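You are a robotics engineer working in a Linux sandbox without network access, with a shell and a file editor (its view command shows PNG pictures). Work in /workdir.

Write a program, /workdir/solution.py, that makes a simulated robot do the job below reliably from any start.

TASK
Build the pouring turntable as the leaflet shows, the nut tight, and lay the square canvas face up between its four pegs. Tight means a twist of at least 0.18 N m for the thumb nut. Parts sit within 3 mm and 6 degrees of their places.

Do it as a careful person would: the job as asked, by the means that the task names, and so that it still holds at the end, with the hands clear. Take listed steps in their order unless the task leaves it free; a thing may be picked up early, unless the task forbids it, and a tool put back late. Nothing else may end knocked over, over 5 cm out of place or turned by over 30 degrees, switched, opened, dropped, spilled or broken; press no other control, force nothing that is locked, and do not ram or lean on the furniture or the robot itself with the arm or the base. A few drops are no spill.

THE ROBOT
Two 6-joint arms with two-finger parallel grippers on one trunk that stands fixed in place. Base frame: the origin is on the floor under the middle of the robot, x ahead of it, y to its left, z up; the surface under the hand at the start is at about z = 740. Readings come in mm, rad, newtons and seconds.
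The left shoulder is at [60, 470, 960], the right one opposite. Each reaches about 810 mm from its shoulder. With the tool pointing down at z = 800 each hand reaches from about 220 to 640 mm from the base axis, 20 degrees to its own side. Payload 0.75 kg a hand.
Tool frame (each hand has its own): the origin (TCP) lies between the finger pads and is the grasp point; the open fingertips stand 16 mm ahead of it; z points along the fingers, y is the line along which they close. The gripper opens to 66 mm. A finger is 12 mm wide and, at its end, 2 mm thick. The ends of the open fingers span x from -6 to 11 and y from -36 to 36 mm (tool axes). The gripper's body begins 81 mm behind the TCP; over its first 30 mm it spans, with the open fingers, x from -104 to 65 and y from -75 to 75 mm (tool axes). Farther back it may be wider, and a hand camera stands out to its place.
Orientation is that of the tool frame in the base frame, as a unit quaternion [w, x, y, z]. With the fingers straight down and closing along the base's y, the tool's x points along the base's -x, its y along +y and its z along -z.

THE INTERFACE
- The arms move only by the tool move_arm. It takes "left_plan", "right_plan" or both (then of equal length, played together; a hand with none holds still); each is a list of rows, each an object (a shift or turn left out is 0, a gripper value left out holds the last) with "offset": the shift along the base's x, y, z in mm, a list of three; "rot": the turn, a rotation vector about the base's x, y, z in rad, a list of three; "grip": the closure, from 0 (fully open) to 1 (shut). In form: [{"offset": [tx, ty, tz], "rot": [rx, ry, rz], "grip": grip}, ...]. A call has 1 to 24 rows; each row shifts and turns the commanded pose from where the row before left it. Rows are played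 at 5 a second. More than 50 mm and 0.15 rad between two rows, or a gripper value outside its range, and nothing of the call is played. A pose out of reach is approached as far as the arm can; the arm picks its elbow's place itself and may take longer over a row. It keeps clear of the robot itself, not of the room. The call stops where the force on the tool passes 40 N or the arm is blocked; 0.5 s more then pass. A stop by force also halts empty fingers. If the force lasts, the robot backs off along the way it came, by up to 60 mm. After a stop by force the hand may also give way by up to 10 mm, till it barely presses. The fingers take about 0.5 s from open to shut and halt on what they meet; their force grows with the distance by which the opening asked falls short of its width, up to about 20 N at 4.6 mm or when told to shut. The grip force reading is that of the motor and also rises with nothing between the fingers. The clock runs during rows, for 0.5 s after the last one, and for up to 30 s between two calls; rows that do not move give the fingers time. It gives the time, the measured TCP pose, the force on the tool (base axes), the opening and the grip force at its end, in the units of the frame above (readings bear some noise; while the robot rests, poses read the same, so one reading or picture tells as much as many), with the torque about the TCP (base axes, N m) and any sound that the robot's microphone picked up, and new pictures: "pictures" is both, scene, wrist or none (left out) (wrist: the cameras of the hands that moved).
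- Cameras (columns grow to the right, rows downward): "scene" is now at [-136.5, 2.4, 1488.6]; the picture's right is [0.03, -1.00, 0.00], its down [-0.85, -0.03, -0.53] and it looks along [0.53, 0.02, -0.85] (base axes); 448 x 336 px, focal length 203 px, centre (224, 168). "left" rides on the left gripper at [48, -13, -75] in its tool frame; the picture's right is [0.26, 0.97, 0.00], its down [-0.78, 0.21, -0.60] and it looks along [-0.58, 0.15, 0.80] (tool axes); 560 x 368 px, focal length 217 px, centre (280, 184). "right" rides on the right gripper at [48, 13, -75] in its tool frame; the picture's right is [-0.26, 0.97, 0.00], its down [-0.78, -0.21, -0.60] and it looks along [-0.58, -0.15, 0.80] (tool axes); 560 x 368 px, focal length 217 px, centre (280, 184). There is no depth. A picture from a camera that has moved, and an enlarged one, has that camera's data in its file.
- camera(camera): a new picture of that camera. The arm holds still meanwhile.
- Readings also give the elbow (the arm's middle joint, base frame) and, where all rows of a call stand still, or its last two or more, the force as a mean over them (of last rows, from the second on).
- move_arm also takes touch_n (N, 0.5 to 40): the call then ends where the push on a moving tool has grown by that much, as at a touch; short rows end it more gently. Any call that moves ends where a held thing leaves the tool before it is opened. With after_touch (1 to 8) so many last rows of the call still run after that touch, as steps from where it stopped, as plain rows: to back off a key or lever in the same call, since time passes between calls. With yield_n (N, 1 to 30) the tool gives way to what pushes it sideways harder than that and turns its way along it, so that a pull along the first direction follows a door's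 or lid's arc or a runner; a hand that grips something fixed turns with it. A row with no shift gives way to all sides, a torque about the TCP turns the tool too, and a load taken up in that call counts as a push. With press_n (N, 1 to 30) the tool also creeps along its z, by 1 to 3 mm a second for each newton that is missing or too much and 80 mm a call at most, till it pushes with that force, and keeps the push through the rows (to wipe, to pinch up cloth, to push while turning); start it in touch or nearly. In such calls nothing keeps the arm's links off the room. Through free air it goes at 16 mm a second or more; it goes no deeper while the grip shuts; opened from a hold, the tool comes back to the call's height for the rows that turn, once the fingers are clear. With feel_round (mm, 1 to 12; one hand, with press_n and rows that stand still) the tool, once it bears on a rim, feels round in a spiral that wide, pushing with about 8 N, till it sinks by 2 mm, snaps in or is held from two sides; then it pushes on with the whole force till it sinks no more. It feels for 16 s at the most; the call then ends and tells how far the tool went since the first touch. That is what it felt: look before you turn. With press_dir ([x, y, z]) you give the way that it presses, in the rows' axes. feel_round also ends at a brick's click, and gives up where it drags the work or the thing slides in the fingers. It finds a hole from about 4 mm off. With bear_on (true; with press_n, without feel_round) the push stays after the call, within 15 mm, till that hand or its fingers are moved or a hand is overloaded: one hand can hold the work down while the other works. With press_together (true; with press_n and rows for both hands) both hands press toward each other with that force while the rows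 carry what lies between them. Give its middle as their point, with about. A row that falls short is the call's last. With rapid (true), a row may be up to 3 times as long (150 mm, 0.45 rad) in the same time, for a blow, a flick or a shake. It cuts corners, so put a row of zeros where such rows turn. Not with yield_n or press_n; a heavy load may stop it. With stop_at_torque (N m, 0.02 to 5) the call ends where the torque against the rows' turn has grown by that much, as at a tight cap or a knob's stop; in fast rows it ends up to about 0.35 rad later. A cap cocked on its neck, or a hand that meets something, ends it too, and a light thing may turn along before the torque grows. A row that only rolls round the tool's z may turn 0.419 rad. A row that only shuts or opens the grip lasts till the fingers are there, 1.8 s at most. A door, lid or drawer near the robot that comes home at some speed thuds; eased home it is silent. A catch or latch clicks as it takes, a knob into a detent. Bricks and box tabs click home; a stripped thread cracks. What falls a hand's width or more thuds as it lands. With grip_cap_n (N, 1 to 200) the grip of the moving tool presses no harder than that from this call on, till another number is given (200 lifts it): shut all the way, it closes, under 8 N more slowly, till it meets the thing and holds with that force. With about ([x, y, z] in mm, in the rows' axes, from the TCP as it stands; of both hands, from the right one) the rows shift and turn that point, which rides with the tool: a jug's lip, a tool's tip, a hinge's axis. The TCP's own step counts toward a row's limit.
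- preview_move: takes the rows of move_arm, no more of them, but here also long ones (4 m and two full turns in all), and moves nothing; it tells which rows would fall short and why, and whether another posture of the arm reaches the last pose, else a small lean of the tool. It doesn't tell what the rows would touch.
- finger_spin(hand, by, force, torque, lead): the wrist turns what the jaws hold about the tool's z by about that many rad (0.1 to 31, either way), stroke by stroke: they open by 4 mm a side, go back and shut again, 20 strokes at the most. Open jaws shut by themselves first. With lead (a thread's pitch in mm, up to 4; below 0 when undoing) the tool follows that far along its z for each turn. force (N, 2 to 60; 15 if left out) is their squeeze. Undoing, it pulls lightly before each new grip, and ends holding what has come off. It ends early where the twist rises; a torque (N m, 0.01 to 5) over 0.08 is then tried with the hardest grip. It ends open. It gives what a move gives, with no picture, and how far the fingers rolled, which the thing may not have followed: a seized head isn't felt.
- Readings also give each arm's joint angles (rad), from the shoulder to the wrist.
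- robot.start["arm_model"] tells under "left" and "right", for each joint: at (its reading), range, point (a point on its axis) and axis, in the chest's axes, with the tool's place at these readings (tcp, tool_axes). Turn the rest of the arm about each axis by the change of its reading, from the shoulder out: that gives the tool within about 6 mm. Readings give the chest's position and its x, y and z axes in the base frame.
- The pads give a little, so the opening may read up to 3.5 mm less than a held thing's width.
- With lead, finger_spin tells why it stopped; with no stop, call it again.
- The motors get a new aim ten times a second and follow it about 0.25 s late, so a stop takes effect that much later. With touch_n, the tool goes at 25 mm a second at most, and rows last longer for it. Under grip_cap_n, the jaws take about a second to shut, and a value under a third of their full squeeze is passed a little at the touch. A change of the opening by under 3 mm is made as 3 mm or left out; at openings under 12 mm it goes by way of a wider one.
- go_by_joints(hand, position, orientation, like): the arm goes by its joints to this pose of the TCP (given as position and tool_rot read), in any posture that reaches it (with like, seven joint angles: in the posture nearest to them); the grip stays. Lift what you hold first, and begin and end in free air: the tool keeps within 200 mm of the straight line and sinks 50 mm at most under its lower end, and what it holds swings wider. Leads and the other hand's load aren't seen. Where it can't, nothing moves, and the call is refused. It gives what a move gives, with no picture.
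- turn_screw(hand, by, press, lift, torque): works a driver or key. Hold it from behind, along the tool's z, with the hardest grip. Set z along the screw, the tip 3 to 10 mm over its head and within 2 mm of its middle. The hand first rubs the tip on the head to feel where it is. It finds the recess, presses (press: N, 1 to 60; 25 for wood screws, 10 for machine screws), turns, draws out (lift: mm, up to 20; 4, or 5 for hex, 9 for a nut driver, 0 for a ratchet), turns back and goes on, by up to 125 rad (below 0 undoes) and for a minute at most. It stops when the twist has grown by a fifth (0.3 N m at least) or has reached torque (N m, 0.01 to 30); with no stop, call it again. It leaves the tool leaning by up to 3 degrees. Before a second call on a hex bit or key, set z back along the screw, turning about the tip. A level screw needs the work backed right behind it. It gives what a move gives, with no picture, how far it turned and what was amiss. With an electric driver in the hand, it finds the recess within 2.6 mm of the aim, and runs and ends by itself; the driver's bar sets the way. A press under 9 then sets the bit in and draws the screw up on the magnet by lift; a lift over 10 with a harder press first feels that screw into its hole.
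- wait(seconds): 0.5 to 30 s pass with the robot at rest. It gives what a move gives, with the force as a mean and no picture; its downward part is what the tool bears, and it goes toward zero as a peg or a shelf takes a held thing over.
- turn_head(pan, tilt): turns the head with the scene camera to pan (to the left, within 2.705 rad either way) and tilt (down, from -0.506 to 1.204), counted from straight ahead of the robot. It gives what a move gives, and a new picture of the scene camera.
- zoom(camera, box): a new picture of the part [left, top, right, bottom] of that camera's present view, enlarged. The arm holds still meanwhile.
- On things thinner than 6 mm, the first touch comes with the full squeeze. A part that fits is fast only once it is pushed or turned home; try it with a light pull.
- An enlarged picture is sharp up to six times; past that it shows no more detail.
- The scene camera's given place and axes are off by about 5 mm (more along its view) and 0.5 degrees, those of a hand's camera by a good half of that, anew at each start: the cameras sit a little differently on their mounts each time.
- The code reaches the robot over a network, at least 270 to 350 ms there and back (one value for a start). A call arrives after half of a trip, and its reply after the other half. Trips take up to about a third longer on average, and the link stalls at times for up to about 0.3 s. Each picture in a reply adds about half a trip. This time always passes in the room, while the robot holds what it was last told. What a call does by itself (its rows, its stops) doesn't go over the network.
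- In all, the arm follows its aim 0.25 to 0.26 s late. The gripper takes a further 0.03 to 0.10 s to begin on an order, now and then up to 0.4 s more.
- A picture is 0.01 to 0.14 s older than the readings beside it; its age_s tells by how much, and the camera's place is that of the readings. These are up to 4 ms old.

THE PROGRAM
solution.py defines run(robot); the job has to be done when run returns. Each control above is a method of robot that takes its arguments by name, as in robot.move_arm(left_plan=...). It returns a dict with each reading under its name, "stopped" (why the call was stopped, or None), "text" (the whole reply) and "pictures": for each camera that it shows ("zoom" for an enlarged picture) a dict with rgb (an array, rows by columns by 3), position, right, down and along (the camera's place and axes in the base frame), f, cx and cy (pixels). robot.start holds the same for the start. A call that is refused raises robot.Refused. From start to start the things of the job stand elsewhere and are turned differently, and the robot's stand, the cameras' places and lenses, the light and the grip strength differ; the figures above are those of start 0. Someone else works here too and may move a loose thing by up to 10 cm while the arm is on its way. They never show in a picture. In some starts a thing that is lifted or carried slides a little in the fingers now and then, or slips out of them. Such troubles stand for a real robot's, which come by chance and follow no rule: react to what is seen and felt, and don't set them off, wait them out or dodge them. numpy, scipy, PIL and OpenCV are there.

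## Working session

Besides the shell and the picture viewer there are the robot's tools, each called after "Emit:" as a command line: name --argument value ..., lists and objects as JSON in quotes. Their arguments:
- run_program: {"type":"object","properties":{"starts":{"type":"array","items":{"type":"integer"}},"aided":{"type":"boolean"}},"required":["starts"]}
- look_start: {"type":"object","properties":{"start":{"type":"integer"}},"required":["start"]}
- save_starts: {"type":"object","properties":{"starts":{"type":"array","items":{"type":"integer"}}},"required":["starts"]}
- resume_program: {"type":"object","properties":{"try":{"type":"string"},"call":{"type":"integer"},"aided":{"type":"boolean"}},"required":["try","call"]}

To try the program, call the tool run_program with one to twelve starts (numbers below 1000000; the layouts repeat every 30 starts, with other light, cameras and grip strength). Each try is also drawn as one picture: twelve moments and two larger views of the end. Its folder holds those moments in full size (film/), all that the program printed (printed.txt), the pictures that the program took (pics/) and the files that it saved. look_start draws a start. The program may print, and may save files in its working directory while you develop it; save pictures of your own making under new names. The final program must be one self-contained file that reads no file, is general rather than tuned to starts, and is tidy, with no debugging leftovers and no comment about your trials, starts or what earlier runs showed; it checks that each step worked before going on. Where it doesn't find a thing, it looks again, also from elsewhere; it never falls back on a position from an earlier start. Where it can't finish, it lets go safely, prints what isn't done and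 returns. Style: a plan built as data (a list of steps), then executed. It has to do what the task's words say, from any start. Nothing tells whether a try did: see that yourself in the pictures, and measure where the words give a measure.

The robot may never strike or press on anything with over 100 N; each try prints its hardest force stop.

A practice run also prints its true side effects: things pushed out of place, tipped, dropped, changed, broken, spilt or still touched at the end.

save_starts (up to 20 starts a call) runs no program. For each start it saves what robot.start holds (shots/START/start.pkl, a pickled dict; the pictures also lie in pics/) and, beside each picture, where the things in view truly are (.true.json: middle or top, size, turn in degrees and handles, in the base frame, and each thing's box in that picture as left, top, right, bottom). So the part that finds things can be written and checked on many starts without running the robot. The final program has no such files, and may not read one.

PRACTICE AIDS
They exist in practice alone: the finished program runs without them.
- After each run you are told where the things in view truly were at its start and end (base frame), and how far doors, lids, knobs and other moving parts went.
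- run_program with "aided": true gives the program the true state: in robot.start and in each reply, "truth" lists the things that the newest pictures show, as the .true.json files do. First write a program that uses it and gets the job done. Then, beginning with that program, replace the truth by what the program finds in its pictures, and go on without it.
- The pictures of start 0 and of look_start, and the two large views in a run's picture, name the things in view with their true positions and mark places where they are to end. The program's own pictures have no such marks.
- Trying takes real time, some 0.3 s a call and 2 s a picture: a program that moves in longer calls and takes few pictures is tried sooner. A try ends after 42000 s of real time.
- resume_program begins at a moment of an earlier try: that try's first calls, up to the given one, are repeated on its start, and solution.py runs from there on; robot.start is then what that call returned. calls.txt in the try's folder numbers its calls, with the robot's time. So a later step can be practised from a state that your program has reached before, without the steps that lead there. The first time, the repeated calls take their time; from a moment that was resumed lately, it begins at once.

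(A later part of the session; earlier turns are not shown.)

```bash
cd /workdir && cat src/40_vision.py src/50_world.py src/60_hand.py
```

```text
# ---------------------------------------------------------------- pictures

def camera_pose(picture):
    u, _, v = np.linalg.svd(np.array([picture["right"], picture["down"], picture["along"]], float).T)
    return pose(u @ v, picture["position"])


METALS = ("grey", "brass")     # they mirror, so their colour may fail


def shows_colour(rgb, colour, strict):
    """Which of these colours, scaled so that the table is (140, 95, 65), belong to a class."""
    r, g, b = np.moveaxis(np.log(np.maximum(rgb, 2)), -1, 0)
    red, warm, light = r - g, g - b, np.log(np.maximum(rgb.mean(-1), 2) / 100)
    wide = 0.17 if strict else 0.23
    neutral, golden = (np.abs(red - 0.05) < wide) & (np.abs(warm) < wide), warm - red > 0.45
    bright = light - 2.5 * (red - 0.35)
    return {"dark": lambda: (neutral | (light < -1)) & (light < (-0.25 if strict else 0.5)),
            "grey": lambda: neutral & (light > (-0.3 if strict else -1.0)),
            "white": lambda: neutral & (light > (0.3 if strict else 0.0)),
            "blue": lambda: red + warm < -0.4,
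            "pink": lambda: red - warm > 0.5,
            "yellow": lambda: golden & (warm > 0.95) & (bright > 0) if strict else golden,
            "brass": lambda: golden & (bright < 0.1) if strict else warm - red > 0.2,
            "wood": lambda: (warm - red > (0.12 if strict else 0.06)) & (red > 0.1)}[colour]()


class View:
    """A picture together with the frame of the camera that took it."""

    def __init__(self, picture, camera):
        self.camera, self.rgb = camera, np.asarray(picture["rgb"], np.float32)
        self.focal, self.centre = picture["f"], np.array([picture["cx"], picture["cy"]]) - 0.5
        self.size = np.array(self.rgb.shape[1::-1])
        self.smooth = cv2.GaussianBlur(self.rgb, (0, 0), 0.8)
        self.cache, self.gains = {}, np.ones(3)

    def project(self, points):
        """Pixels of points that are given in the camera's frame."""
        return self.centre + self.focal * points[:, :2] / np.maximum(points[:, 2:], 1.0)

    def shows(self, points, border=4):
        pixels = self.project(points)
        return (points[:, 2] > 20) & (pixels > border).all(1) & (pixels < self.size - 1 - border).all(1)

    def colours(self, points):
        """The colours at points of the base frame, which must be in the picture."""
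        x, y = np.rint(self.project(apply(inverse(self.camera.pose), points))).astype(int).T
        return self.smooth[y, x] * self.gains

    def slopes(self, blur):
        if blur not in self.cache:
            image = cv2.GaussianBlur(self.rgb, (0, 0), blur) * blur / 8
            gx, gy = cv2.Sobel(image, -1, 1, 0), cv2.Sobel(image, -1, 0, 1)
            self.cache[blur] = np.dstack([(gx * gx).sum(2), (gx * gy).sum(2), (gy * gy).sum(2)])
        return self.cache[blur]

    def edge_support(self, pixels, normals, blur):
        """How well each set of pixels lies on edges that run across the normals."""
        x, y = np.moveaxis(np.clip(np.rint(pixels), 0, self.size - 1).astype(int), -1, 0)
        g = self.slopes(blur)[y, x]
        across = (g * np.c_[normals[:, 0] ** 2, 2 * normals.prod(1), normals[:, 1] ** 2]).sum(-1)
        along = g[..., 0] + g[..., 2] - across
        strength = np.maximum(np.sqrt(np.abs(across)) - np.sqrt(np.abs(along)), 0)
        return (strength / (strength + 6)).mean(-1)

    def nearest_edges(self, pixels, normals, spread):
        """The distance along each normal to the likeliest edge, and its weight."""
        steps = np.arange(-int(3 * spread + 3), int(3 * spread + 3) + 0.1, 0.5)
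        tangents = np.c_[normals[:, 1], -normals[:, 0]]
        profile = 0
        for aside in (-1.5, 0, 1.5):
            at = ((pixels + aside * tangents)[:, None] + steps[:, None] * normals[:, None]).astype(np.float32)
            profile = profile + cv2.remap(self.smooth, at[..., 0], at[..., 1], cv2.INTER_LINEAR,
                                          borderMode=cv2.BORDER_REPLICATE) / 3
        slope = np.linalg.norm(profile[:, 2:] - profile[:, :-2], axis=2)
        a, b, c = slope[:, :-2], slope[:, 1:-1], slope[:, 2:]
        peak = (b >= a) & (b > c) & (b > 2)
        distance = steps[2:-2] + 0.25 * (a - c) / np.minimum(a - 2 * b + c, -1e-6) * peak
        weight = peak * b / (b + 6) * np.exp(-0.5 * (distance / spread) ** 2)
        best = np.arange(len(pixels)), weight.argmax(1)
        return distance[best], weight[best]


# ---------------------------------------------------------------- the estimate of the world

class Frame:
    """A pose, known up to a twist in its own axes, that rides on a parent frame."""

    def __init__(self, world, parent, local, spread):
        self.world, self.parent, self.local = world, parent, local
        self.slots = world.add(self, spread)

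    @property
    def pose(self):
        return self.local if self.parent is None else self.parent.pose @ self.local

    def jacobian(self):
        """How the frame moves, as a twist in the base frame, with each entry of the filter."""
        J = np.zeros((6, len(self.world.covariance))) if self.parent is None else self.parent.jacobian()
        J[:, self.slots] += adjoint(self.pose)
        return J

    def correct(self, change):
        self.local = self.local @ from_twist(change)


class Flange:
    """Where an arm truly ends: its base is shifted and its joints read off by fixed amounts."""

    def __init__(self, world, arm):
        self.world, self.arm, self.local = world, arm, np.zeros(9)
        self.slots = world.add(self, [5, 5, 5, 0.012, 0.015, 0.025, 0.045, 0.045, 0.05])
        self.key = self.known = None

    def state(self):
        key = (self.arm.q.tobytes(), self.local.tobytes())
        if key != self.key:
            q, base = self.arm.q + self.local[3:], self.local[:3]
            self.key = key
            self.known = pose(t=base) @ self.arm.kinematics.tool(q), self.arm.kinematics.jacobian(q, -base)
        return self.known

    @property
    def pose(self):
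        return self.state()[0]

    def jacobian(self):
        J = np.zeros((6, len(self.world.covariance)))
        J[:, self.slots] = np.c_[np.eye(6)[:, :3], self.state()[1]]
        return J

    def correct(self, change):
        self.local = self.local + change


class Thing(Frame):
    def __init__(self, world, name, shape, parent=None):
        super().__init__(world, parent, np.eye(4), np.zeros(6))
        self.name, self.shape, self.known = name, shape, parent is not None
        self.makes_way = parent is not None     # true of a gripper that is not busy

    @property
    def root(self):
        """The lowest of the things that this one is mounted on."""
        return self.parent.root if isinstance(self.parent, Thing) else self


@dataclass
class Match:
    """How a thing's model fits a picture."""
    score: float = 0.0
    seen: float = 0.0       # the share of its edges that is in view
    surprise: float = 0.0   # how far it is from where it was expected, in standard deviations
    good: bool = False

    def __bool__(self):
        return bool(self.good)


class World:
    """The Kalman filter over all frames."""

    def __init__(self):
        self.frames, self.things, self.covariance = [], [], np.zeros((0, 0))

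    def add(self, frame, spread):
        old = len(self.covariance)
        self.covariance = np.pad(self.covariance, (0, len(spread)))
        self.covariance[old:, old:] = np.diag(np.square(spread))
        self.frames.append(frame)
        if isinstance(frame, Thing):
            self.things.append(frame)
        return slice(old, old + len(spread))

    def loosen(self, frame, spread, axes=None):
        """Adds doubt about a frame; axes is the pose, in that frame, in which spread is meant."""
        A = np.eye(len(spread)) if axes is None else adjoint(axes)
        self.covariance[frame.slots, frame.slots] += A @ np.diag(np.square(spread)) @ A.T

    def put(self, thing, parent, local, spread, axes=None):
        """Gives a thing a new place, forgetting the old one."""
        thing.parent, thing.local, thing.known = parent, local, True
        self.covariance[thing.slots] = self.covariance[:, thing.slots] = 0
        self.loosen(thing, spread, axes)

    def hand_over(self, thing, parent):
        """Lets a thing ride on another frame from where it is."""
        T, J = thing.pose, thing.jacobian()
        F = np.eye(len(self.covariance))
        F[thing.slots] = adjoint(inverse(T)) @ (J if parent is None else J - parent.jacobian())
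        self.covariance = F @ self.covariance @ F.T
        thing.parent, thing.local = parent, T if parent is None else inverse(parent.pose) @ T

    def pin(self, thing, axis, value, spread):
        """Takes in that one coordinate of a thing on its parent is known."""
        column = self.covariance[:, thing.slots.start + axis]
        gain = column / (column[thing.slots.start + axis] + spread ** 2)
        self.covariance = self.covariance - np.outer(gain, column)
        self.restore(self.snapshot(), gain * (value - thing.local[axis, 3]))

    def fade(self, frame, spread, keep):
        """Lets a frame's estimate fade toward none, with that spread."""
        frame.local = from_twist(keep * to_twist(frame.local))
        self.covariance[frame.slots] *= keep
        self.covariance[:, frame.slots] *= keep
        self.loosen(frame, np.array(spread) * math.sqrt(1 - keep ** 2))

    def snapshot(self):
        return [frame.local for frame in self.frames]

    def restore(self, snapshot, change=None):
        for frame, local in zip(self.frames, snapshot):
            frame.local = local
            if change is not None:
                frame.correct(change[frame.slots])

    @staticmethod
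    def relative(thing, other):
        """How the thing moves against another frame, in its own axes, with each entry of the filter."""
        return adjoint(inverse(thing.pose)) @ (thing.jacobian() - other.jacobian())

    def in_sight(self, view, points, skip=()):
        """Which points of the base frame are in the picture and not behind something."""
        camera = view.camera.pose
        visible = view.shows(apply(inverse(camera), points))
        for other in self.things:
            if other in skip or not other.known or not visible.any():
                continue
            back = inverse(other.pose)
            near, eye = apply(back, points[visible]), apply(back, camera[:3, 3])
            rays = eye - near
            share = np.clip(-(near * rays).sum(1) / (rays * rays).sum(1), 0, 1)
            if np.linalg.norm(near + share[:, None] * rays, axis=1).min() > other.shape.radius + other.shape.height:
                continue
            grow = 1.0 if other.name == "gripper" else -0.12
            visible[visible] = ~np.any([solid.hides(near, rays, grow) for solid in other.shape.solids], 0)
        return visible

    def outline(self, view, thing):
        """Points and tangents of the thing's edges that should be seen, and their share of all."""
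        T = thing.pose
        eye = apply(inverse(T), view.camera.pose[:3, 3])
        density = view.focal / max(np.linalg.norm(eye), 30) / 4
        counts = [int(np.clip(edge.length * density, 4, 70)) for edge in thing.shape.edges]
        samples = [edge.sample((np.arange(n) + 0.5) / n, eye) for edge, n in zip(thing.shape.edges, counts)]
        points, tangents = (np.vstack(part) for part in zip(*samples))
        if thing.name == "gripper":
            facing = np.ones(len(points), bool)
        else:
            facing = ~np.any([solid.hides(points, eye - points, -0.12) for solid in thing.shape.solids], 0)
        lengths = np.repeat([edge.length / n for edge, n in zip(thing.shape.edges, counts)], counts)[facing]
        points, tangents = points[facing], tangents[facing]
        visible = self.in_sight(view, apply(T, points), skip=[thing])
        return points[visible], tangents[visible], lengths[visible].sum() / (lengths.sum() + 1e-9)

    @staticmethod
    def linearise(view, M, points, tangents):
        """Pixels and normals of edge points, and how the pixels move with a twist of the thing."""
        at = apply(M, points)
        lens = np.zeros((len(at), 2, 3))
        lens[:, 0, 0] = lens[:, 1, 1] = 1
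        lens[:, :, 2] = -at[:, :2] / at[:, 2:]
        lens = lens * (view.focal / at[:, 2])[:, None, None] @ M[:3, :3]
        along = np.einsum("nij,nj->ni", lens, tangents)
        normals = np.c_[-along[:, 1], along[:, 0]] / (np.linalg.norm(along, axis=1)[:, None] + 1e-9)
        motion = np.concatenate([lens, np.cross(points[:, None], lens)], axis=2)
        return view.project(at), normals, motion, np.einsum("ni,nij->nj", normals, motion)

    @staticmethod
    def sweep(view, pixels, normals, motion, rows, doubt):
        """Searches the likely twists on a grid; gives the best and the grid's step in pixels."""
        values, vectors = np.linalg.eigh(doubt)
        root = vectors * np.sqrt(np.maximum(values, 0))
        _, spreads, ways = np.linalg.svd(rows @ root / math.sqrt(len(rows)), full_matrices=False)
        spreads, ways = spreads[:6], ways[:6]
        if spreads[0] < 1.5:
            return None, 0.0
        step = 1.5
        while np.prod(2 * np.floor(3.2 * spreads / step) + 1) > 6000:
            step *= 1.25
        ranges = [np.arange(-n, n + 1) * step / max(s, 1e-9)
                  for s, n in zip(spreads, np.floor(3.2 * spreads / step))]
        grid = np.stack(np.meshgrid(*ranges), -1).reshape(-1, len(ranges))
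        grid = grid[np.linalg.norm(grid, axis=1) < 3.6]
        twists = grid @ ways @ root.T
        some = np.linspace(0, len(pixels) - 1, min(len(pixels), 200)).astype(int)
        moved = pixels[some] + np.einsum("nij,kj->kni", motion[some], twists)
        support = view.edge_support(moved, normals[some], min(6, max(1, round(step * 0.6))))
        return twists[(support - 0.006 * (grid ** 2).sum(1)).argmax()], step

    def align(self, view, things):
        """Finds roughly how a camera stands, from all these things at once."""
        for _ in range(3):
            parts = []
            for thing in things:
                points, tangents, _ = self.outline(view, thing)
                if len(points) >= 8:
                    M, H = inverse(view.camera.pose) @ thing.pose, self.relative(thing, view.camera)
                    pixels, normals, motion, rows = self.linearise(view, M, points, tangents)
                    parts.append((pixels, normals, motion @ H, rows @ H))
            if len(parts) < 3:
                return
            pixels, normals, motion, rows = map(np.concatenate, zip(*parts))
            P = self.covariance
            if ((rows @ P) * rows).sum(1).mean() < 4 ** 2:
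                return
            change, step = self.sweep(view, pixels, normals, motion, rows, P)
            information = rows.T @ rows / len(rows) / (0.7 * step) ** 2
            self.restore(self.snapshot(), change)
            P = np.linalg.solve(np.eye(len(P)) + P @ information, P)
< truncated lines 312-329 >
...6)
        H = self.relative(thing, view.camera)
        doubt = H @ P @ H.T + slack if search is None else np.diag(np.square(search))
        spreads, sweeps = [2.5, 1.8, 1.3, 1.0, 1.0], 3
        while spreads:
            M = inverse(view.camera.pose) @ thing.pose @ from_twist(own)
            pixels, normals, motion, rows = self.linearise(view, M, points, tangents)
            twist, step = self.sweep(view, pixels, normals, motion, rows, doubt) if sweeps else (None, 0)
            if twist is not None:
                information = rows.T @ rows / len(rows) / (0.4 * step) ** 2
                pull = information @ twist
                doubt = doubt @ np.linalg.inv(np.eye(6) + information / 4 @ doubt)
                sweeps -= 1
            else:
                sweeps, spread = 0, spreads.pop(0)
                distance, weight = view.nearest_edges(pixels, normals, spread)
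                information = rows.T @ (rows * weight[:, None]) / spread ** 2
                pull = rows.T @ (weight * distance) / spread ** 2
            H = self.relative(thing, view.camera)
            prior = H @ P @ H.T + slack
            gain = np.linalg.inv(np.eye(6) + information @ prior)
            push = gain @ (pull + information @ (H @ change + own))
            change, own = P @ H.T @ push, slack @ push
            self.restore(before, change)
            if sweeps or len(spreads) == 3:
                points, tangents, _ = self.outline(view, thing)
                if len(points) < 12:
                    self.restore(before)
                    return Match(seen=seen)
        match = Match(float(weight.mean()), seen, math.sqrt(max(push @ prior @ push, 0)))
        match.good = match.score > 0.33 and match.surprise < 6 and (search is None and thing.shape.colour in METALS
                                                                    or self.has_colour(view, thing))
        if match.good and commit:
            P = P - P @ H.T @ gain @ information @ H @ P
            self.covariance = (P + P.T) / 2
        else:
            self.restore(before)
        return match

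    def has_colour(self, view, thing):
        shape = thing.shape
        if not shape.colour or thing.name == "leaflet":
            return True
        x, y = np.mgrid[-1:1:11j, -1:1:11j].reshape(2, -1) * np.array(shape.face[:2])[:, None]
        on_face = shape.covers(x, y, -1.5) & (np.hypot(x, y) > shape.inner + 1)
        points = apply(thing.pose, np.c_[x, y, 0 * x + shape.face[2]][on_face])
        points = points[self.in_sight(view, points)]
        return len(points) < 6 or shows_colour(view.colours(points), shape.colour, False).mean() > 0.4

    def balance(self, view):
        """Sets a picture's colour gains by the bare table; False if too little of it is seen."""
        camera = view.camera.pose
        pixels = np.mgrid[0.05:0.95:24j, 0.05:0.95:16j].reshape(2, -1).T * view.size
        rays = np.c_[(pixels - view.centre) / view.focal, np.ones(len(pixels))] @ camera[:3, :3].T
        rays = rays[rays[:, 2] < -0.1]
        points = camera[:3, 3] + rays * ((TABLE + 0.5 - camera[2, 3]) / rays[:, 2:])
        points = points[(np.abs(points[:, 0] - 410) < 210) & (np.abs(points[:, 1]) < 480)]
        points = points[self.in_sight(view, points)]
        if len(points) < 30:
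            return False
        view.gains = np.ones(3)
        view.gains = np.array([140, 95, 65]) / np.maximum(np.median(view.colours(points), 0), 5)
        return True

    def candidates(self, view, thing, level):
        """Places at which a thing that stands on that level might be, by its colour, best first."""
        shape = thing.shape
        cell = 1.5 if shape.radius < 30 else 3.0
        x, y = np.mgrid[150:798:cell, -552:552:cell]
        points = np.stack([x, y, np.full(x.shape, level + shape.face[2] + 0.5)], -1)
        eye, stride = view.camera.pose[:3, 3], round(6 / cell)
        some = points[stride // 2::stride, stride // 2::stride]
        rays = some.reshape(-1, 3) - eye
        supports = [other for other in self.things if other.shape.colour == "wood"]
        valid = self.in_sight(view, eye + rays * (TABLE - eye[2]) / rays[:, 2:], skip=supports + [thing])
        valid &= view.focal > 0.42 * np.linalg.norm(rays, axis=1)
        valid = np.kron(valid.reshape(some.shape[:2]), np.ones((stride, stride), bool)).ravel()
        points = points.reshape(-1, 3)
        valid[valid] = view.shows(apply(inverse(view.camera.pose), points[valid]))
        if valid.sum() < 50:
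            return []
        hit = np.zeros(x.size, np.float32)
        hit[valid] = shows_colour(view.colours(points[valid]), shape.colour, True)
        if hit.sum() * cell ** 2 < 0.5 * shape.face[0] * shape.face[1]:
            return []
        hit, valid = hit.reshape(x.shape), valid.reshape(x.shape).astype(np.float32)
        rim = min(20, 0.3 * shape.radius + 3)
        half = int((shape.radius + 2 * rim) / cell)
        u, v = np.mgrid[-half:half + 1, -half:half + 1] * cell
        best, yaws = np.full(x.shape, -1.0), np.zeros(x.shape)
        angles = np.arange(0, shape.period, 8 / shape.radius) if shape.period else [0.0]
        for yaw in np.arange(-0.5, 0.5, 0.03) if thing.name == "leaflet" else angles:
            a, b = u * math.cos(yaw) + v * math.sin(yaw), v * math.cos(yaw) - u * math.sin(yaw)
            inside = shape.covers(a, b) & (np.hypot(a, b) >= shape.inner)
            around = shape.covers(a, b, rim + 2) & ~shape.covers(a, b, 2)
            if thing.name == "leaflet":
                inside, around = inside & (a > 0), (inside & (a < -3)) | (around & (a > 0) & (a < shape.face[0]))
            (sum_in, seen_in), (sum_out, seen_out) = (
                [cv2.filter2D(image, -1, (mask / mask.sum()).astype(np.float32), borderType=cv2.BORDER_CONSTANT)
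                 for image in (hit, valid)] for mask in (inside, around))
            score = sum_in / (seen_in + 0.03) - 0.8 * sum_out / (seen_out + 0.03)
            score = np.where(seen_in > 0.45, score, -1)
            yaws[score > best] = yaw
            best = np.maximum(best, score)
        found = []
        while len(found) < 4 and best.max() > 0.3:
            at = np.unravel_index(best.argmax(), best.shape)
            found.append(shift(x[at], y[at], level) @ turn_z(yaws[at]))
            best[np.hypot(x - x[at], y - y[at]) < shape.radius] = -1
        return found


# ---------------------------------------------------------------- cameras and hands

class Camera(Frame):
    """A camera, a little off its given mount."""

    SLACK = [4, 4, 1, 0.01, 0.01, 0.02]     # how far a fit to one of its pictures may be off

    def __init__(self, world, robot, name, parent, local, spread):
        super().__init__(world, parent, local, spread)
        self.robot, self.name, self.gains = robot, name, np.ones(3)
        self.wide = View(robot.start["pictures"][name], self)

    def frame_points(self, points, border):
        """The part of the picture that holds these points."""
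        pixels, size = self.wide.project(apply(inverse(self.pose), points)), self.wide.size
        low, high = np.clip(pixels.min(0) - border, 0, size), np.clip(pixels.max(0) + border, 0, size)
        extent = size * min(0.999, max(0.25, *((high - low) / size)))
        corner = np.clip((low + high - extent) / 2, 0, size - extent - 1e-3)
        return np.r_[corner, corner + extent]

    def shoot(self, part=None):
        if part is None:
            reply = self.robot.camera(camera=self.name)
        else:
            reply = self.robot.zoom(camera=self.name, box=part.tolist())
        picture = next(iter(reply["pictures"].values()))
        self.note(camera_pose(picture))
        view = View(picture, self)
        if self.world.balance(view):
            self.gains = view.gains
        view.gains = self.gains
        return view

    def note(self, given):
        """Takes over the pose that the robot gives with a picture."""
        self.parent.local = given


class HandCamera(Camera):
    SLACK = [0] * 6

    def __init__(self, world, robot, arm, tool):
        given = camera_pose(robot.start["pictures"][arm.side])
        self.arm, self.mount, self.last = arm, inverse(arm.kinematics.tool(arm.q)) @ given, arm.q
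        super().__init__(world, robot, arm.side, tool, self.mount, [3, 3, 3, 0.007, 0.007, 0.007])

    def note(self, given):
        self.arm.q = self.arm.kinematics.refine(self.arm.q, given @ inverse(self.mount))
        self.world.fade(self.parent, Hand.PLAY, math.exp(-0.03 - np.linalg.norm(self.arm.q - self.last) / 3))
        self.last = self.arm.q


class Hand:
    """An arm with its gripper and camera, handled by the poses that it truly takes."""

    PLAY = [1, 1, 1, 0.003, 0.003, 0.003]    # what the arm's calibration leaves unexplained
    OPEN = 66.0

    def __init__(self, world, robot, side):
        self.world, self.side, self.sign = world, side, 1 if side == "left" else -1
        self.arm = Arm(robot, side)
        self.kinematics = self.arm.kinematics
        self.flange = Flange(world, self.arm)
        self.tool = Frame(world, self.flange, np.eye(4), self.PLAY)
        self.camera = HandCamera(world, robot, self.arm, self.tool)
        self.gripper = Thing(world, "gripper", gripper_shape(self.arm.gap), self.tool)
        self.body, self.squeezing = body_points(side), False
        self.held = self.hold = None

    def true_pose(self, q):
        return pose(t=self.flange.local[:3]) @ self.kinematics.tool(q + self.flange.local[3:]) @ self.tool.local

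    def joints_for(self, T):
        """The joint readings at which the tool truly has this pose; None if it cannot."""
        q = self.kinematics.solve(pose(t=-self.flange.local[:3]) @ T @ inverse(self.tool.local))
        if q is None:
            return None
        q = q - self.flange.local[3:]
        return q if self.kinematics.margin(q) > 0.02 else None

    def joints_toward(self, T):
        """As joints_for, but drawn in toward the shoulder as far as is needed."""
        inward = -turn_z(self.bearing_of(T))[:3, 0]
        for pull in range(0, 200, 10):
            q = self.joints_for(pose(t=pull * inward) @ T)
            if q is not None:
                return q
        return None

    def bearing_of(self, T):
        """The direction from the shoulder to a pose, seen from above."""
        x, y = T[:2, 3] - self.kinematics.shoulder[:2]
        return math.atan2(y, x)

    def reach_to(self, T):
        return apart(T, self.kinematics.shoulder)

    def cloud(self, gap, load=None):
        """Points on the hand and its load in the tool's frame, each with the room that it needs."""
        points = np.vstack([finger_points(gap), self.body])
        margins = np.minimum(1.2 + 0.07 * (16 - points[:, 2]), 10)
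        if load is not None:
            carried = apply(load.local, shape_points(load.shape))
            points, margins = np.vstack([points, carried]), np.r_[margins, np.full(len(carried), 2.0)]
        return points, margins

    def set_gap(self, gap):
        self.squeezing = gap == 0
        if abs(gap - self.arm.gap) > 1:
            self.arm.play([{"grip": float(np.clip(1 - gap / self.OPEN, 0, 1))}, {}])
            self.gripper.shape = gripper_shape(self.arm.gap)

    def follow(self, path, speed=35.0, gap=None, **options):
        """Goes through these joint angles, and makes sure that nothing stopped it."""
        if gap is not None:
            self.set_gap(gap)
        stopped = self.arm.drive(path, speed, **options)
        if stopped:
            raise Trouble(f"the {self.side} hand was stopped: {stopped}")

    def go(self, goal, speed=12.0, **options):
        """Goes straight to a pose."""
        step = step_between(self.tool.pose, goal)
        count = math.ceil(max(np.linalg.norm(step[:3]) / 20, np.linalg.norm(step[3:]) / 0.1, 1))
        path = [self.joints_toward(stepped(self.tool.pose, share * step)) for share in np.arange(1, count + 1) / count]
        if any(q is None for q in path):
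            raise Trouble(f"the {self.side} hand does not reach there")
        self.follow(path, speed, **options)

    def rise(self, height):
        self.go(shift(z=height) @ self.tool.pose)

    def withdraw(self):
        """Takes a hand that is down among the things out: up with a load, else back along its fingers."""
        T = self.tool.pose
        if T[2, 3] < TABLE + 150:
            goal = shift(z=45) @ T if self.held else backed_off(T) if T[2, 2] > -0.6 else T @ shift(z=-50)
            self.nudge(goal[:3, 3] - T[:3, 3])

    def nudge(self, move, turn=(0, 0, 0), speed=8.0):
        """Shifts and turns the tool a little."""
        q = self.arm.q + self.flange.local[3:]
        J = self.kinematics.jacobian(q, self.kinematics.tool(q)[:3, 3])
        weights = np.array([1, 1, 1, 200, 200, 200])
        change = np.linalg.solve((J.T * weights ** 2) @ J + 9 * np.eye(6), (J.T * weights ** 2) @ np.r_[move, turn])
        self.follow([self.arm.q + change], speed)

    def trim(self, move, sink=0.0):
        """Shifts the fingertips sideways by the wrist alone, which sticks least, while the arm sinks."""
        axis = self.tool.pose[:3, 2]
        move = np.array([move[0], move[1], -(move[:2] @ axis[:2]) / axis[2]])
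        stopped = self.arm.play([{"offset": (move - (0, 0, sink)).tolist(),
                                  "rot": (np.cross(axis, move) / Kinematics.HAND).tolist()}])
        if stopped:
            raise Trouble(f"the {self.side} hand was stopped: {stopped}")

    def roll(self, angle, lead=0.0, **options):
        """Rolls the last joint alone to this angle, rising by lead for each turn; gives the reason if stopped."""
        start = self.arm.q + self.arm.lead
        count = math.ceil(abs(angle - self.arm.q[5]) / 0.14) or 1
        step = (angle - self.arm.q[5]) / count
        row = {"rot": (step * self.kinematics.tool(start)[:3, 2]).tolist(), "offset": [0, 0, lead * step / (2 * math.pi)]}
        return self.arm.play([row] * count, **options)

    def feel_in(self):
        """Feels round for the hole under the held thing."""
        self.arm.play([{}], press_n=3, press_dir=[0, 0, -1], feel_round=3)
        self.arm.relax()

    def hover(self, goal, within=2.5):
        """Corrects the tool's pose with the whole arm, ending on a way down."""
        for _ in range(3):
            error = step_between(self.tool.pose, goal)
            if math.hypot(*error[:2]) < within and -3 < error[2] < 2 and np.linalg.norm(error[3:]) < 0.02:
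                return
            self.nudge(error[:3] * 0.9, error[3:])

    def settle(self, goal, within=0.8):
        """Brings the tool down to a goal that is near; gives the shift that is left."""
        for _ in range(8):
            error = step_between(self.tool.pose, goal)[:3]
            if math.hypot(*error[:2]) < within and error[2] > -0.9:
                break
            self.trim(0.85 * error, np.clip(-0.8 * error[2], 0, 4))
        return step_between(self.tool.pose, goal)[:3]
```

```bash
cd /workdir && cat src/70_bench.py src/80_plans.py
```

```text
# ---------------------------------------------------------------- the bench

PAD = np.array([1.8, 0.0, 12.0])    # the middle of the pads' gripping part, in the tool's frame

# The things in the order in which they are sought, each with what it may stand on, and how high.
STOCK = [("canvas", [(None, 40)]), ("foot", [(None, 0)]), ("leaflet", [(None, 0)]),
         ("blue arm", [(None, 0)]), ("pink arm", [(None, 0)]),
         ("peg block", [(None, 0)]), ("washer board", [(None, 0)]),
         ("hub", [(None, 0), ("foot", 10)]), ("bearing", [(None, 0), ("foot", 10)]),
         *[("peg", [("peg block", 4), (None, 0), ("foot", 10)])] * 4,
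         ("nut", [("washer board", 8), (None, 0), ("foot", 10)]),
         ("washer", [("washer board", 16), (None, 0), ("foot", 10)])]

# Where the left hand looks from, mirrored for the right: x, y, yaw, lean.
LOOKOUTS = [(330, 300, -1.1, 0.0), (300, 200, 0.0, 0.55), (340, 200, 0.9, -0.2), (300, 20, 0.0, 0.55),
            (300, 380, 0.0, 0.55), (450, 300, 1.57, 0.3), (450, 150, 1.57, 0.3), (450, 150, -1.57, 0.3)]


def tool_pose(point, yaw=0.0, lean=0.0):
    """The tool with its pads at a point, turned by yaw and leaning about its closing axis."""
    return pose(t=point) @ turn_z(yaw) @ turn_y(math.pi + lean) @ pose(t=-PAD)


def footprint(thing, T):
    return apply(T, shape_points(thing.shape))


class Room:
    """The things as obstacles, where they are now."""

    def __init__(self, world, skip=()):
        self.things = [(thing, thing.pose, inverse(thing.pose)) for thing in world.things
                       if thing.known and not thing.makes_way and thing not in skip]

    def distances(self, points, within=60.0):
        """From each point to the nearest thing, up to within."""
        least = np.full(len(points), within)
        for thing, T, back in self.things:
            near = ((points - T[:3, 3]) ** 2).sum(1) < (math.hypot(thing.shape.radius, thing.shape.height) + within) ** 2
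            if near.any():
                local = apply(back, points[near])
                least[near] = np.min([least[near]] + [solid.distance(local) for solid in thing.shape.solids], 0)
        return least

    def clearance(self, hand, q, cloud):
        """The room that a hand has to spare at these joint angles."""
        points, margins = cloud
        true = apply(hand.true_pose(q), points)
        spare = np.minimum(self.distances(true, 40.0), true[:, 2] - TABLE) - margins
        as_read = apply(hand.kinematics.tool(q), points) - (0, 0, TABLE)
        return min(spare.min(), SHAPES["deck"].solids[0].distance(as_read).min())


class Bench:
    """Keeps track of all that stands on the table, and moves the hands among it."""

    def __init__(self, robot):
        self.robot, self.world = robot, World()
        self.left, self.right = self.hands = [Hand(self.world, robot, side) for side in SIDES]
        head = Frame(self.world, None, np.eye(4), np.zeros(6))
        self.scene = Camera(self.world, robot, "scene", head, np.eye(4), [4, 4, 7, 0.009, 0.009, 0.009])
        self.stock = {Thing(self.world, name, SHAPES[name]): levels for name, levels in STOCK}
        self.deck, self.stand, self.rib, self.stud = (Thing(self.world, name, SHAPES[name])
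                                                      for name in ("deck", "stand", "rib", "stud"))
        self.world.put(self.deck, None, shift(z=TABLE), np.zeros(6))
        self.calibrated = False

    def __getitem__(self, name):
        return self.all(name)[0]

    def all(self, name):
        return [thing for thing in self.stock if thing.name == name]

    def free_hands(self):
        return [hand for hand in self.hands if hand.gripper.makes_way]

    def other(self, hand):
        return self.left if hand is self.right else self.right

    def occupant(self, name, seat):
        return next((thing for thing in self.all(name)
                     if thing.parent is seat.base and apart(thing.local, seat.place) < 10), None)

    def forget(self, thing):
        thing.parent, thing.known = None, False

    def missing(self):
        return [thing for thing in self.stock if not thing.known and thing.name != "leaflet"]

    # ------------------------------------------------------------ seeing

    def look(self, hand, *wanted, close_up=False):
        """Takes a picture with a hand's camera; tells how the things fit it."""
        part = None
        if close_up:
            points = np.vstack([footprint(thing, thing.pose) for thing in wanted])
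            part = hand.camera.frame_points(points, 30)
        self.view = hand.camera.shoot(part)
        self.world.fit(self.view, hand.gripper)
        return self.study(self.view, wanted)

    def study(self, view, wanted=()):
        """Fits the known things to a picture, the wanted ones last and with more care."""
        eye = view.camera.pose[:3, 3]
        size = {thing: view.focal * min(thing.shape.radius, 50) / np.linalg.norm(thing.pose[:3, 3] - eye)
                for thing in self.stock if thing.known and thing.name != "leaflet"}
        for thing in size:
            if thing.parent is None:
                self.world.loosen(thing, [0.1, 0.1, 0, 0, 0, 0.001 * bool(thing.shape.period)])
        self.world.align(view, [thing for thing in size if size[thing] > 5])
        others = sorted((thing for thing in size if size[thing] > 9 and thing not in wanted), key=size.get, reverse=True)
        matches = {thing: self.world.fit(view, thing) for thing in others}
        if self["hub"].parent is self["foot"] and view.camera is not self.scene:
            self.world.put(self.stud, self["hub"], np.eye(4), np.zeros(6))
            self.world.loosen(self["hub"], [0.1, 0.1, 0, 0.002, 0.002, 0])
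            matches[self.stud] = self.world.fit(view, self.stud)
            self.forget(self.stud)
        return matches | {thing: self.fit_with_care(view, thing) for thing in wanted}

    def fit_with_care(self, view, thing):
        """Fits a thing, and takes it to have moved a little if it then fits clearly better."""
        plain = self.world.fit(view, thing, commit=False)
        if plain.seen > 0.2 and (plain.score < 0.62 or not plain):
            before = self.world.covariance.copy()
            if any(thing is hand.held for hand in self.hands):
                self.world.loosen(thing, [3, 0.3, 3, 0.02, 0.15, 0.03], inverse(thing.local) @ pose(t=PAD))
            elif thing.parent is None:
                self.world.loosen(thing, [5, 5, 0.5, 0.003, 0.003, 0.1 * bool(thing.shape.period)])
            elif thing.name in ("blue arm", "pink arm", "peg", "canvas"):
                self.let_spin(0.15)
            loose = self.world.fit(view, thing, commit=False)
            if not loose or loose.score < max(0.5, plain.score + 0.08 * bool(plain)):
                self.world.covariance = before
        return self.world.fit(view, thing)

    def let_spin(self, angle):
        """Allows for the turntable having turned by about this much."""
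        if self["blue arm"].parent is self["hub"]:
            self.world.loosen(self["blue arm"], [0, 0, 0, 0, 0, angle])

    def place_at(self, thing, T):
        self.world.put(thing, None, T, [25, 25, 0.4, 0.003, 0.003, 0.08 * bool(thing.shape.period)])

    def discover(self, views, thing):
        """Seeks a thing all over these pictures, and takes the place that fits best."""
        search, best = [3, 3, 0, 0, 0, 0.04 * bool(thing.shape.period)], (0.4, None, None)
        for name, level in self.stock[thing]:
            support = self[name] if name else None
            if best[0] > 0.55 or (support and not support.known):
                continue
            room = Room(self.world, [support, self.rib, self.stand] + [o for o in self.stock if o.root is thing])
            for view in views:
                thing.known = False
                for T in self.world.candidates(view, thing, TABLE + level):
                    if support and not support.shape.covers(*apply(inverse(support.pose), T[:3, 3])[:2]):
                        continue
                    if thing.name != "leaflet" and (room.distances(footprint(thing, T)).min() < -5
                                                    or room.distances(apply(T, [(0, 0, 4)]))[0] < -2):
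                        continue
                    self.place_at(thing, T)
                    match = self.world.fit(view, thing, search, commit=False)
                    merit = match.score - 0.1 if thing.name == "leaflet" else match.score * math.sqrt(match.seen)
                    if match and merit > best[0]:
                        best = (merit, view, T)
        thing.known = False
        if best[1]:
            dlog('  merit', round(best[0], 2))
            self.place_at(thing, best[2])
            self.world.fit(best[1], thing, search)
            for view in views:
                if view is not best[1]:
                    self.world.fit(view, thing)
            self.add_support(thing)

    def find_spin(self, views):
        """Finds how far the turntable has turned."""
        arm, search, tries = self["blue arm"], [2, 2, 0, 0, 0, 0.05], []
        before = arm.local
        self.let_spin(0.1)
        for view, angle in itertools.product(views, np.arange(-1.55, 1.6, 0.1)):
            arm.local = before @ turn_z(angle)
            match = self.world.fit(view, arm, search, commit=False)
            tries.append((bool(match) * match.score * math.sqrt(match.seen), view, arm.local))
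        merit, view, local = max(tries, key=lambda one: one[0])
        arm.local = local if merit > 0.4 else before
        self.world.fit(view, arm, search)

    def add_support(self, thing):
        """Notes the stand under the canvas and the rib under the washer, which are hard to see."""
        x, y, z = thing.pose[:3, 3]
        if thing.name == "canvas":
            yaw = math.pi / 2 + wrap(heading(thing.pose), math.pi / 2)
            self.world.put(self.stand, None, shift(x, y, TABLE) @ turn_z(yaw), np.zeros(6))
        if thing.name == "washer" and z > TABLE + 12:
            self.world.put(self.rib, None, shift(x, y, z - 8) @ turn_z(heading(self["washer board"].pose)), np.zeros(6))

    def survey(self):
        """Looks over the whole table, with the hands' cameras too while something is missing."""
        for hand in self.hands:
            self.park(hand)
        self.scene.note(camera_pose(self.robot.turn_head(pan=0, tilt=1.0)["pictures"]["scene"]))
        parts = [self.scene.frame_points([(x, y + aside, TABLE) for x in (210, 720) for aside in (-170, 170)], 0)
                 for y in (300, 0, -300)]
        views = [self.scene.shoot(part) for part in parts]
        studies = [self.study(view) for view in views]
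        for thing in self.stock:
            matches = [study[thing] for study in studies if thing in study]
            if thing.parent is None and not any(matches) and any(match.seen > 0.7 for match in matches):
                thing.known = False
        for thing in self.stock:
            if not thing.known:
                self.discover(views, thing)
        if self["blue arm"].parent is self["hub"] and not any(study.get(self["blue arm"]) for study in studies):
            self.find_spin(views)
        for hand in () if self.calibrated else self.hands:
            for lookout, gap in zip(LOOKOUTS, (66, 35, 15)):
                self.look_out(hand, *lookout, gap)
            self.park(hand)
        self.calibrated = True
        for hand in self.hands:
            for lookout in LOOKOUTS[1:]:
                if self.missing():
                    self.look_out(hand, *lookout, hand.OPEN)
            self.park(hand)

    def look_out(self, hand, x, y, yaw, lean, gap):
        T = tool_pose((x, y * hand.sign, 920), yaw * hand.sign, lean)
        if hand.joints_for(T) is not None:
            self.travel(hand, T, gap)
            self.look(hand)
            for thing in self.missing():
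                self.discover([self.view], thing)

    # ------------------------------------------------------------ moving

    def travel(self, hand, goal, gap=None):
        """Takes a hand to a pose through free air, no higher and no farther round than is needed."""
        here, start, end = hand.tool.pose, hand.arm.q, hand.joints_for(goal)
        if end is None:
            raise Trouble(f"the {hand.side} hand does not reach there")
        room = Room(self.world, [other.held for other in self.hands])
        cloud = hand.cloud(max(hand.arm.gap, gap or 0), hand.held)
        enough = min(12, *(room.clearance(hand, q, cloud) - 1 for q in (start, end)))
        best, most = None, min(enough, 0) - 2
        for (out, back), rise in itertools.product(((0, 0), (0, 90), (90, 0)), (0, 25, 50, 80, 120, 170)):
            ends = here @ shift(z=-out), goal @ shift(z=-back)
            top = max(T[2, 3] for T in ends) + rise
            up, over = (shift(z=top - T[2, 3]) @ T for T in ends)
            stops = [q for q in map(hand.joints_toward, [ends[0]] * bool(out) + [up, over] + [ends[1]] * bool(back))
                     if q is not None]
            way = [q for a, b in itertools.pairwise([start, *stops, end])
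                   for q in np.linspace(a, b, 2 + int(np.abs(b - a).max() / 0.04))[1:]]
            spare = min(room.clearance(hand, q, cloud) for q in way)
            if spare > most:
                best, most = stops, spare
            if most >= enough:
                break
        if best is None:
            raise Trouble(f"no free way for the {hand.side} hand")
        hand.follow([q for q in best for _ in range(2)] + [end], gap=gap)

    def make_way(self, hand):
        if self.other(hand).gripper.makes_way:
            self.park(self.other(hand))

    def park(self, hand):
        goal = tool_pose((330, 450 * hand.sign, 970))
        if np.linalg.norm(hand.tool.pose[:3, 3] - goal[:3, 3]) > 50:
            self.travel(hand, goal)


# ---------------------------------------------------------------- choosing grasps and places

@dataclass
class Grip:
    """How a kind of thing is held from above."""
    width: float
    tips: float             # how far the fingertips stay above its underside
    along: tuple = (0,)     # how far the pads may be from its middle

    @property
    def opening(self):
        return self.width + 15


GRIPS = {"bearing": Grip(35, 2), "hub": Grip(48, 9), "blue arm": Grip(30, 1.5, (0, -27, 27)),
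         "pink arm": Grip(30, 8, (0, -27, 27)), "washer": Grip(24, -3), "nut": Grip(27, 3, (-PAD[0],)),
         "peg": Grip(28, 14), "canvas": Grip(17, 0)}
LEANS = (0, 0.15, -0.15, 0.3, -0.3, 0.45, -0.45, 0.6, -0.6)
ALL_ROUND = [turn_z(a) for a in np.arange(24) * math.pi / 12]
QUARTER_TURNS, HALF_TURNS = ALL_ROUND[::6], ALL_ROUND[::12]
BRACE_GAP = 54.0
BARELY = 10.0       # the strain of a pose that will only just do, and is not planned for


@dataclass
class Seat:
    """Where a thing goes, with heights over that place."""
    base: Thing | None
    place: np.ndarray
    depth: float = 0.0      # where it begins to go in
    home: float = 2.0       # from where it would slide home by itself
    drop: float = 0.5       # where it is let go
    turns: list = field(default_factory=lambda: ALL_ROUND)

    @property
    def pose(self):
        return self.place if self.base is None else self.base.pose @ self.place

    def miss(self, thing):
        return apply(inverse(self.pose), thing.pose[:3, 3])

    def twist(self, thing):
        """How far a thing is turned from the nearest of the turns in which it belongs here."""
        return abs(wrap(heading(inverse(self.pose) @ thing.pose), 2 * math.pi / len(self.turns)))


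@dataclass
class Move:
    """A way to take a thing to its seat."""
    cost: float
    hand: Hand
    thing: Thing
    hold: np.ndarray        # the tool in the thing's frame


def holds(thing, leans):
    """The tool's poses on a thing, but for turns about its axis, each with what its lean costs."""
    grip = GRIPS[thing.name]
    for along, lean in itertools.product(grip.along, leans):
        height = grip.tips + 4 * math.cos(lean) + 5 * abs(math.sin(lean))
        yield 2 * abs(lean) + 0.15 * abs(along), tool_pose((along, 0, height), 0, lean)


def strain(hand, room, cloud, T, heights=(1.5, 40)):
    """How hard it is for a hand to work between two heights over this pose; infinite if it cannot."""
    low, high = (hand.joints_for(shift(z=z) @ T) for z in heights)
    if low is None or high is None:
        return math.inf
    margin = min(hand.kinematics.margin(low), hand.kinematics.margin(high))
    spare = room.clearance(hand, low, cloud)
    if spare < -2:
        return math.inf
    return (4 * max(0, 0.45 - margin) + 0.3 * max(0, 4 - spare) + 0.05 * abs(low[5])
            + BARELY * (spare < 0.5 or margin < 0.08))


def easiest(hand, room, cloud, base, turns, hold, heights=(1.5, 40)):
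    """The turn of a hold about a base that strains a hand least, after that strain."""
    return min(((strain(hand, room, cloud, base @ turn @ hold, heights), turn) for turn in turns), key=lambda o: o[0])


def plan_put(hand, thing, hold, seat):
    """The turn in which a thing that is held thus goes into a seat most easily, after its strain."""
    return easiest(hand, Room(hand.world, [thing]), hand.cloud(GRIPS[thing.name].opening), seat.pose, seat.turns, hold,
                   (seat.drop + 3, seat.depth + 30))


def plan_move(bench, thing, source, seat, leans=LEANS):
    """The easiest way to take a thing from the pose source to a seat; None if there is none."""
    room = Room(bench.world, [] if np.allclose(source, thing.pose) else [thing])
    best = Move(BARELY, None, None, None)
    for hand in bench.free_hands():
        cloud = hand.cloud(GRIPS[thing.name].opening)
        for cost, hold in holds(thing, leans):
            if cost < best.cost:
                taking, turn = easiest(hand, room, cloud, source, HALF_TURNS if thing.shape.period else ALL_ROUND, hold)
                if cost + taking < best.cost:
                    cost += taking + plan_put(hand, thing, hold, seat)[0]
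                    if cost < best.cost:
                        best = Move(cost, hand, thing, turn @ hold)
    return best if best.hand else None


def edge_hold(aside, yaw, roll, pitch=0.0, lift=0.0):
    """The tool on the canvas, with a finger on each face, pointing in from one side."""
    return shift(68, aside, 8.5 + lift) @ turn_z(yaw) @ turn_y(-math.pi / 2 - pitch) @ turn_z(roll)


def plan_canvas_move(bench, seat):
    """The way to take the canvas to its seat, and the tool's pose on it before the fingers shut.

    The hand points downward at first, since its body would otherwise meet the table.
    """
    canvas, room = bench["canvas"], Room(bench.world)
    best, best_start = Move(BARELY, None, None, None), None
    for hand, aside, share, roll in itertools.product(bench.hands, (-58, -48, -38, 38, 48, 58), (1, 0.5, 0),
                                                      (-math.pi / 2, math.pi / 2)):
        yaw, cloud = share * math.atan2(aside, 68), hand.cloud(hand.OPEN)
        hold = edge_hold(aside, yaw, roll)
        putting = 0.6 * (1 - share) + abs(aside) / 100 + plan_put(hand, canvas, hold, seat)[0]
        for pitch, turn in itertools.product((0.3, 0.4, 0.5), QUARTER_TURNS) if putting < best.cost else ():
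            start = turn @ edge_hold(aside, yaw, roll, pitch, 14 - 20 * (pitch - 0.3))
            poses = (canvas.pose @ start, backed_off(canvas.pose @ start))
            cost = putting + 2 * pitch + sum(strain(hand, room, cloud, T, (0, 40)) for T in poses)
            if cost < best.cost:
                best, best_start = Move(cost, hand, canvas, turn @ hold), start
    if best_start is None:
        raise Trouble("the canvas cannot be brought to its place")
    return best, best_start


def plan_brace(bench, hand):
    """The cross arm that a hand can keep from turning, clear of the other hand, and the tool's pose on it."""
    room, cloud, plans = Room(bench.world), hand.cloud(BRACE_GAP), []
    over_foot = inverse(bench["foot"].pose)
    for name, turn, lean, yaw in itertools.product(("blue arm", "pink arm"), HALF_TURNS, (0.7, 0.85, 1.0, 1.15),
                                                   (0, 0.25, -0.25)):
        hold = turn @ tool_pose((88, 0, 6), yaw, lean)
        T = bench[name].pose @ hold
        spare = min(solid.distance(apply(over_foot @ T, cloud[0])).min() for solid in SHAPES["spinning hand"].solids)
        if spare > 8:
            cost = strain(hand, room, cloud, T, (0, 10)) + strain(hand, room, cloud, backed_off(T), (0, 25))
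            plans.append((cost + abs(yaw) + 0.05 * max(0, 30 - spare), bench[name], hold))
    cost, arm, hold = min(plans, key=lambda plan: plan[0])
    if cost > BARELY:
        raise Trouble("the turntable cannot be held still")
    return arm, hold


def plan_view(bench, hands, things, distance):
    """The hand, and its pose, whose camera sees these things best from that far."""
    middle = np.mean([apply(thing.pose, (0, 0, thing.shape.height)) for thing in things], 0)
    room, plans = Room(bench.world), []
    for hand, turn, lean in itertools.product(hands, ALL_ROUND[::2], (0, 0.3, -0.3, 0.6, -0.6)):
        T = turn @ turn_y(math.pi + lean) @ hand.camera.local
        T = pose(T[:3, :3], middle - distance * T[:3, :3] @ (0, -0.4, 0.92)) @ inverse(hand.camera.local)
        cost = strain(hand, room, hand.cloud(hand.OPEN), T, (-12, 12))
        if cost < BARELY:
            true_joints, hand.arm.q = hand.arm.q, hand.joints_for(T)
            seen = np.mean([bench.world.outline(hand.camera.wide, thing)[2] for thing in things])
            hand.arm.q = true_joints
            plans.append((cost + 0.5 * abs(lean) - 3 * seen, hand, T))
    if not plans:
        raise Trouble(f"the {things[0].name} cannot be looked at")
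    return min(plans, key=lambda plan: plan[0])[1:]


def free_seats(bench, thing, near):
    """Places on the bare table for a thing, the roomiest and nearest first."""
    room, turn = Room(bench.world, [thing]), turn_z(math.pi / 2 * bool(thing.shape.period))
    places = [shift(x, y, TABLE) @ turn for x in range(260, 540, 30) for y in range(-420, 421, 30)]
    spares = [min(room.distances(footprint(thing, T)).min(), apart(T, bench["foot"].pose) - 110) for T in places]
    ranked = sorted((apart(T, near) - 5 * min(spare, 45), n) for n, (T, spare) in enumerate(zip(places, spares))
                    if spare > 15)
    return [Seat(None, places[n], turns=HALF_TURNS if thing.shape.period else ALL_ROUND) for _, n in ranked]


def awkwardness(bench, place):
    """How hard it would be to build on a foot that stands at this place."""
    left, right = (hand.reach_to(place) for hand in bench.hands)
    return 6 * max(0, right - 560) + 3 * max(0, left - 620) + 20 * max(0, min(left, right) - 565)


def plan_shove(bench):
    """How to slide the foot by its hub to a better place: the hand, its hold and the way; None to leave it."""
    foot, hub = bench["foot"], bench["hub"]
    room = Room(bench.world, [thing for thing in bench.stock if thing.root is foot])
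    start, options = foot.pose[:3, 3], []
    pegs = [peg.pose for peg in bench.all("peg") if peg.parent is None]
    crowding = lambda place: 3 * max(0, 150 - min([apart(place, peg) for peg in pegs] + [150]))
    as_it_is = awkwardness(bench, start) + crowding(start) + 10 * max(0, 283 - start[0])
    for x, y in itertools.product(range(290, 500, 10), range(-140, 121, 10)):
        way = np.array([x - start[0], y - start[1], 0])
        cost = 130 + 0.4 * np.linalg.norm(way) + awkwardness(bench, (x, y)) + crowding((x, y))
        if cost < as_it_is:
            spare = room.distances(np.linspace(start, start + way, 12) + (0, 0, 8), 130.0) - 70
            cost += 3 * max(0, 30 - spare[-1]) + 6 * max(0, min(15, spare[0]) - spare.min())
            if spare.min() > min(6, spare[0] - 1) and cost < as_it_is:
                options.append((cost, way))
    for _, way in sorted(options, key=lambda option: option[0]):
        plans = []
        for hand, (cost, hold), side in itertools.product(bench.hands, holds(hub, LEANS), (-1, 1)):
            T = pose(t=hub.pose[:3, 3]) @ turn_z(math.atan2(way[1], way[0]) + side * math.pi / 2) @ hold
            cloud = hand.cloud(GRIPS["hub"].opening)
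            cost += sum(strain(hand, room, cloud, pose(t=share * way) @ T) for share in (0, 0.5, 1))
            plans.append((cost, hand, inverse(hub.pose) @ T))
        cost, hand, hold = min(plans, key=lambda plan: plan[0])
        if cost < 6:
            return hand, hold, way
    return None


def plan_drag(bench, arm, seat):
    """How to draw a cross arm away from the robot by a fingertip in its middle hole: hand, hold and way."""
    room, corner = Room(bench.world, [arm]), np.array([-2.5, 0, 16])
    hole = apply(arm.pose, (0, 0, 14))
    ways = [np.array([x - hole[0], y, 0]) for x in (262, 272, 282, 295) for y in (0, -25, 25, -50, -75, -100)]
    spare = lambda way: min(room.distances(footprint(arm, pose(t=share * way) @ arm.pose)).min() for share in (0.5, 1))
    ways.sort(key=lambda way: np.linalg.norm(way) - 6 * min(spare(way), 22))
    way = next((way for way in ways if plan_move(bench, arm, pose(t=way - (6, 0, 0)) @ arm.pose, seat)), ways[0])
    plans = []
    for hand, lean, yaw in itertools.product(bench.hands, (0.4, 0.5, 0.6), (0, 0.3, -0.3)):
        T = pose(t=hole) @ turn_z(yaw) @ shift(1.2, 0, -2.5) @ turn_y(math.pi + lean) @ pose(t=-corner)
        cost = lean + abs(yaw) + sum(strain(hand, room, hand.cloud(0), pose(t=share * way) @ T) for share in (0, 1))
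        plans.append((cost, hand, inverse(arm.pose) @ T))
    cost, hand, hold = min(plans, key=lambda plan: plan[0])
    if math.isinf(cost) or spare(way) < 2:
        raise Trouble(f"the {arm.name} cannot be taken hold of")
    return hand, hold, way
```

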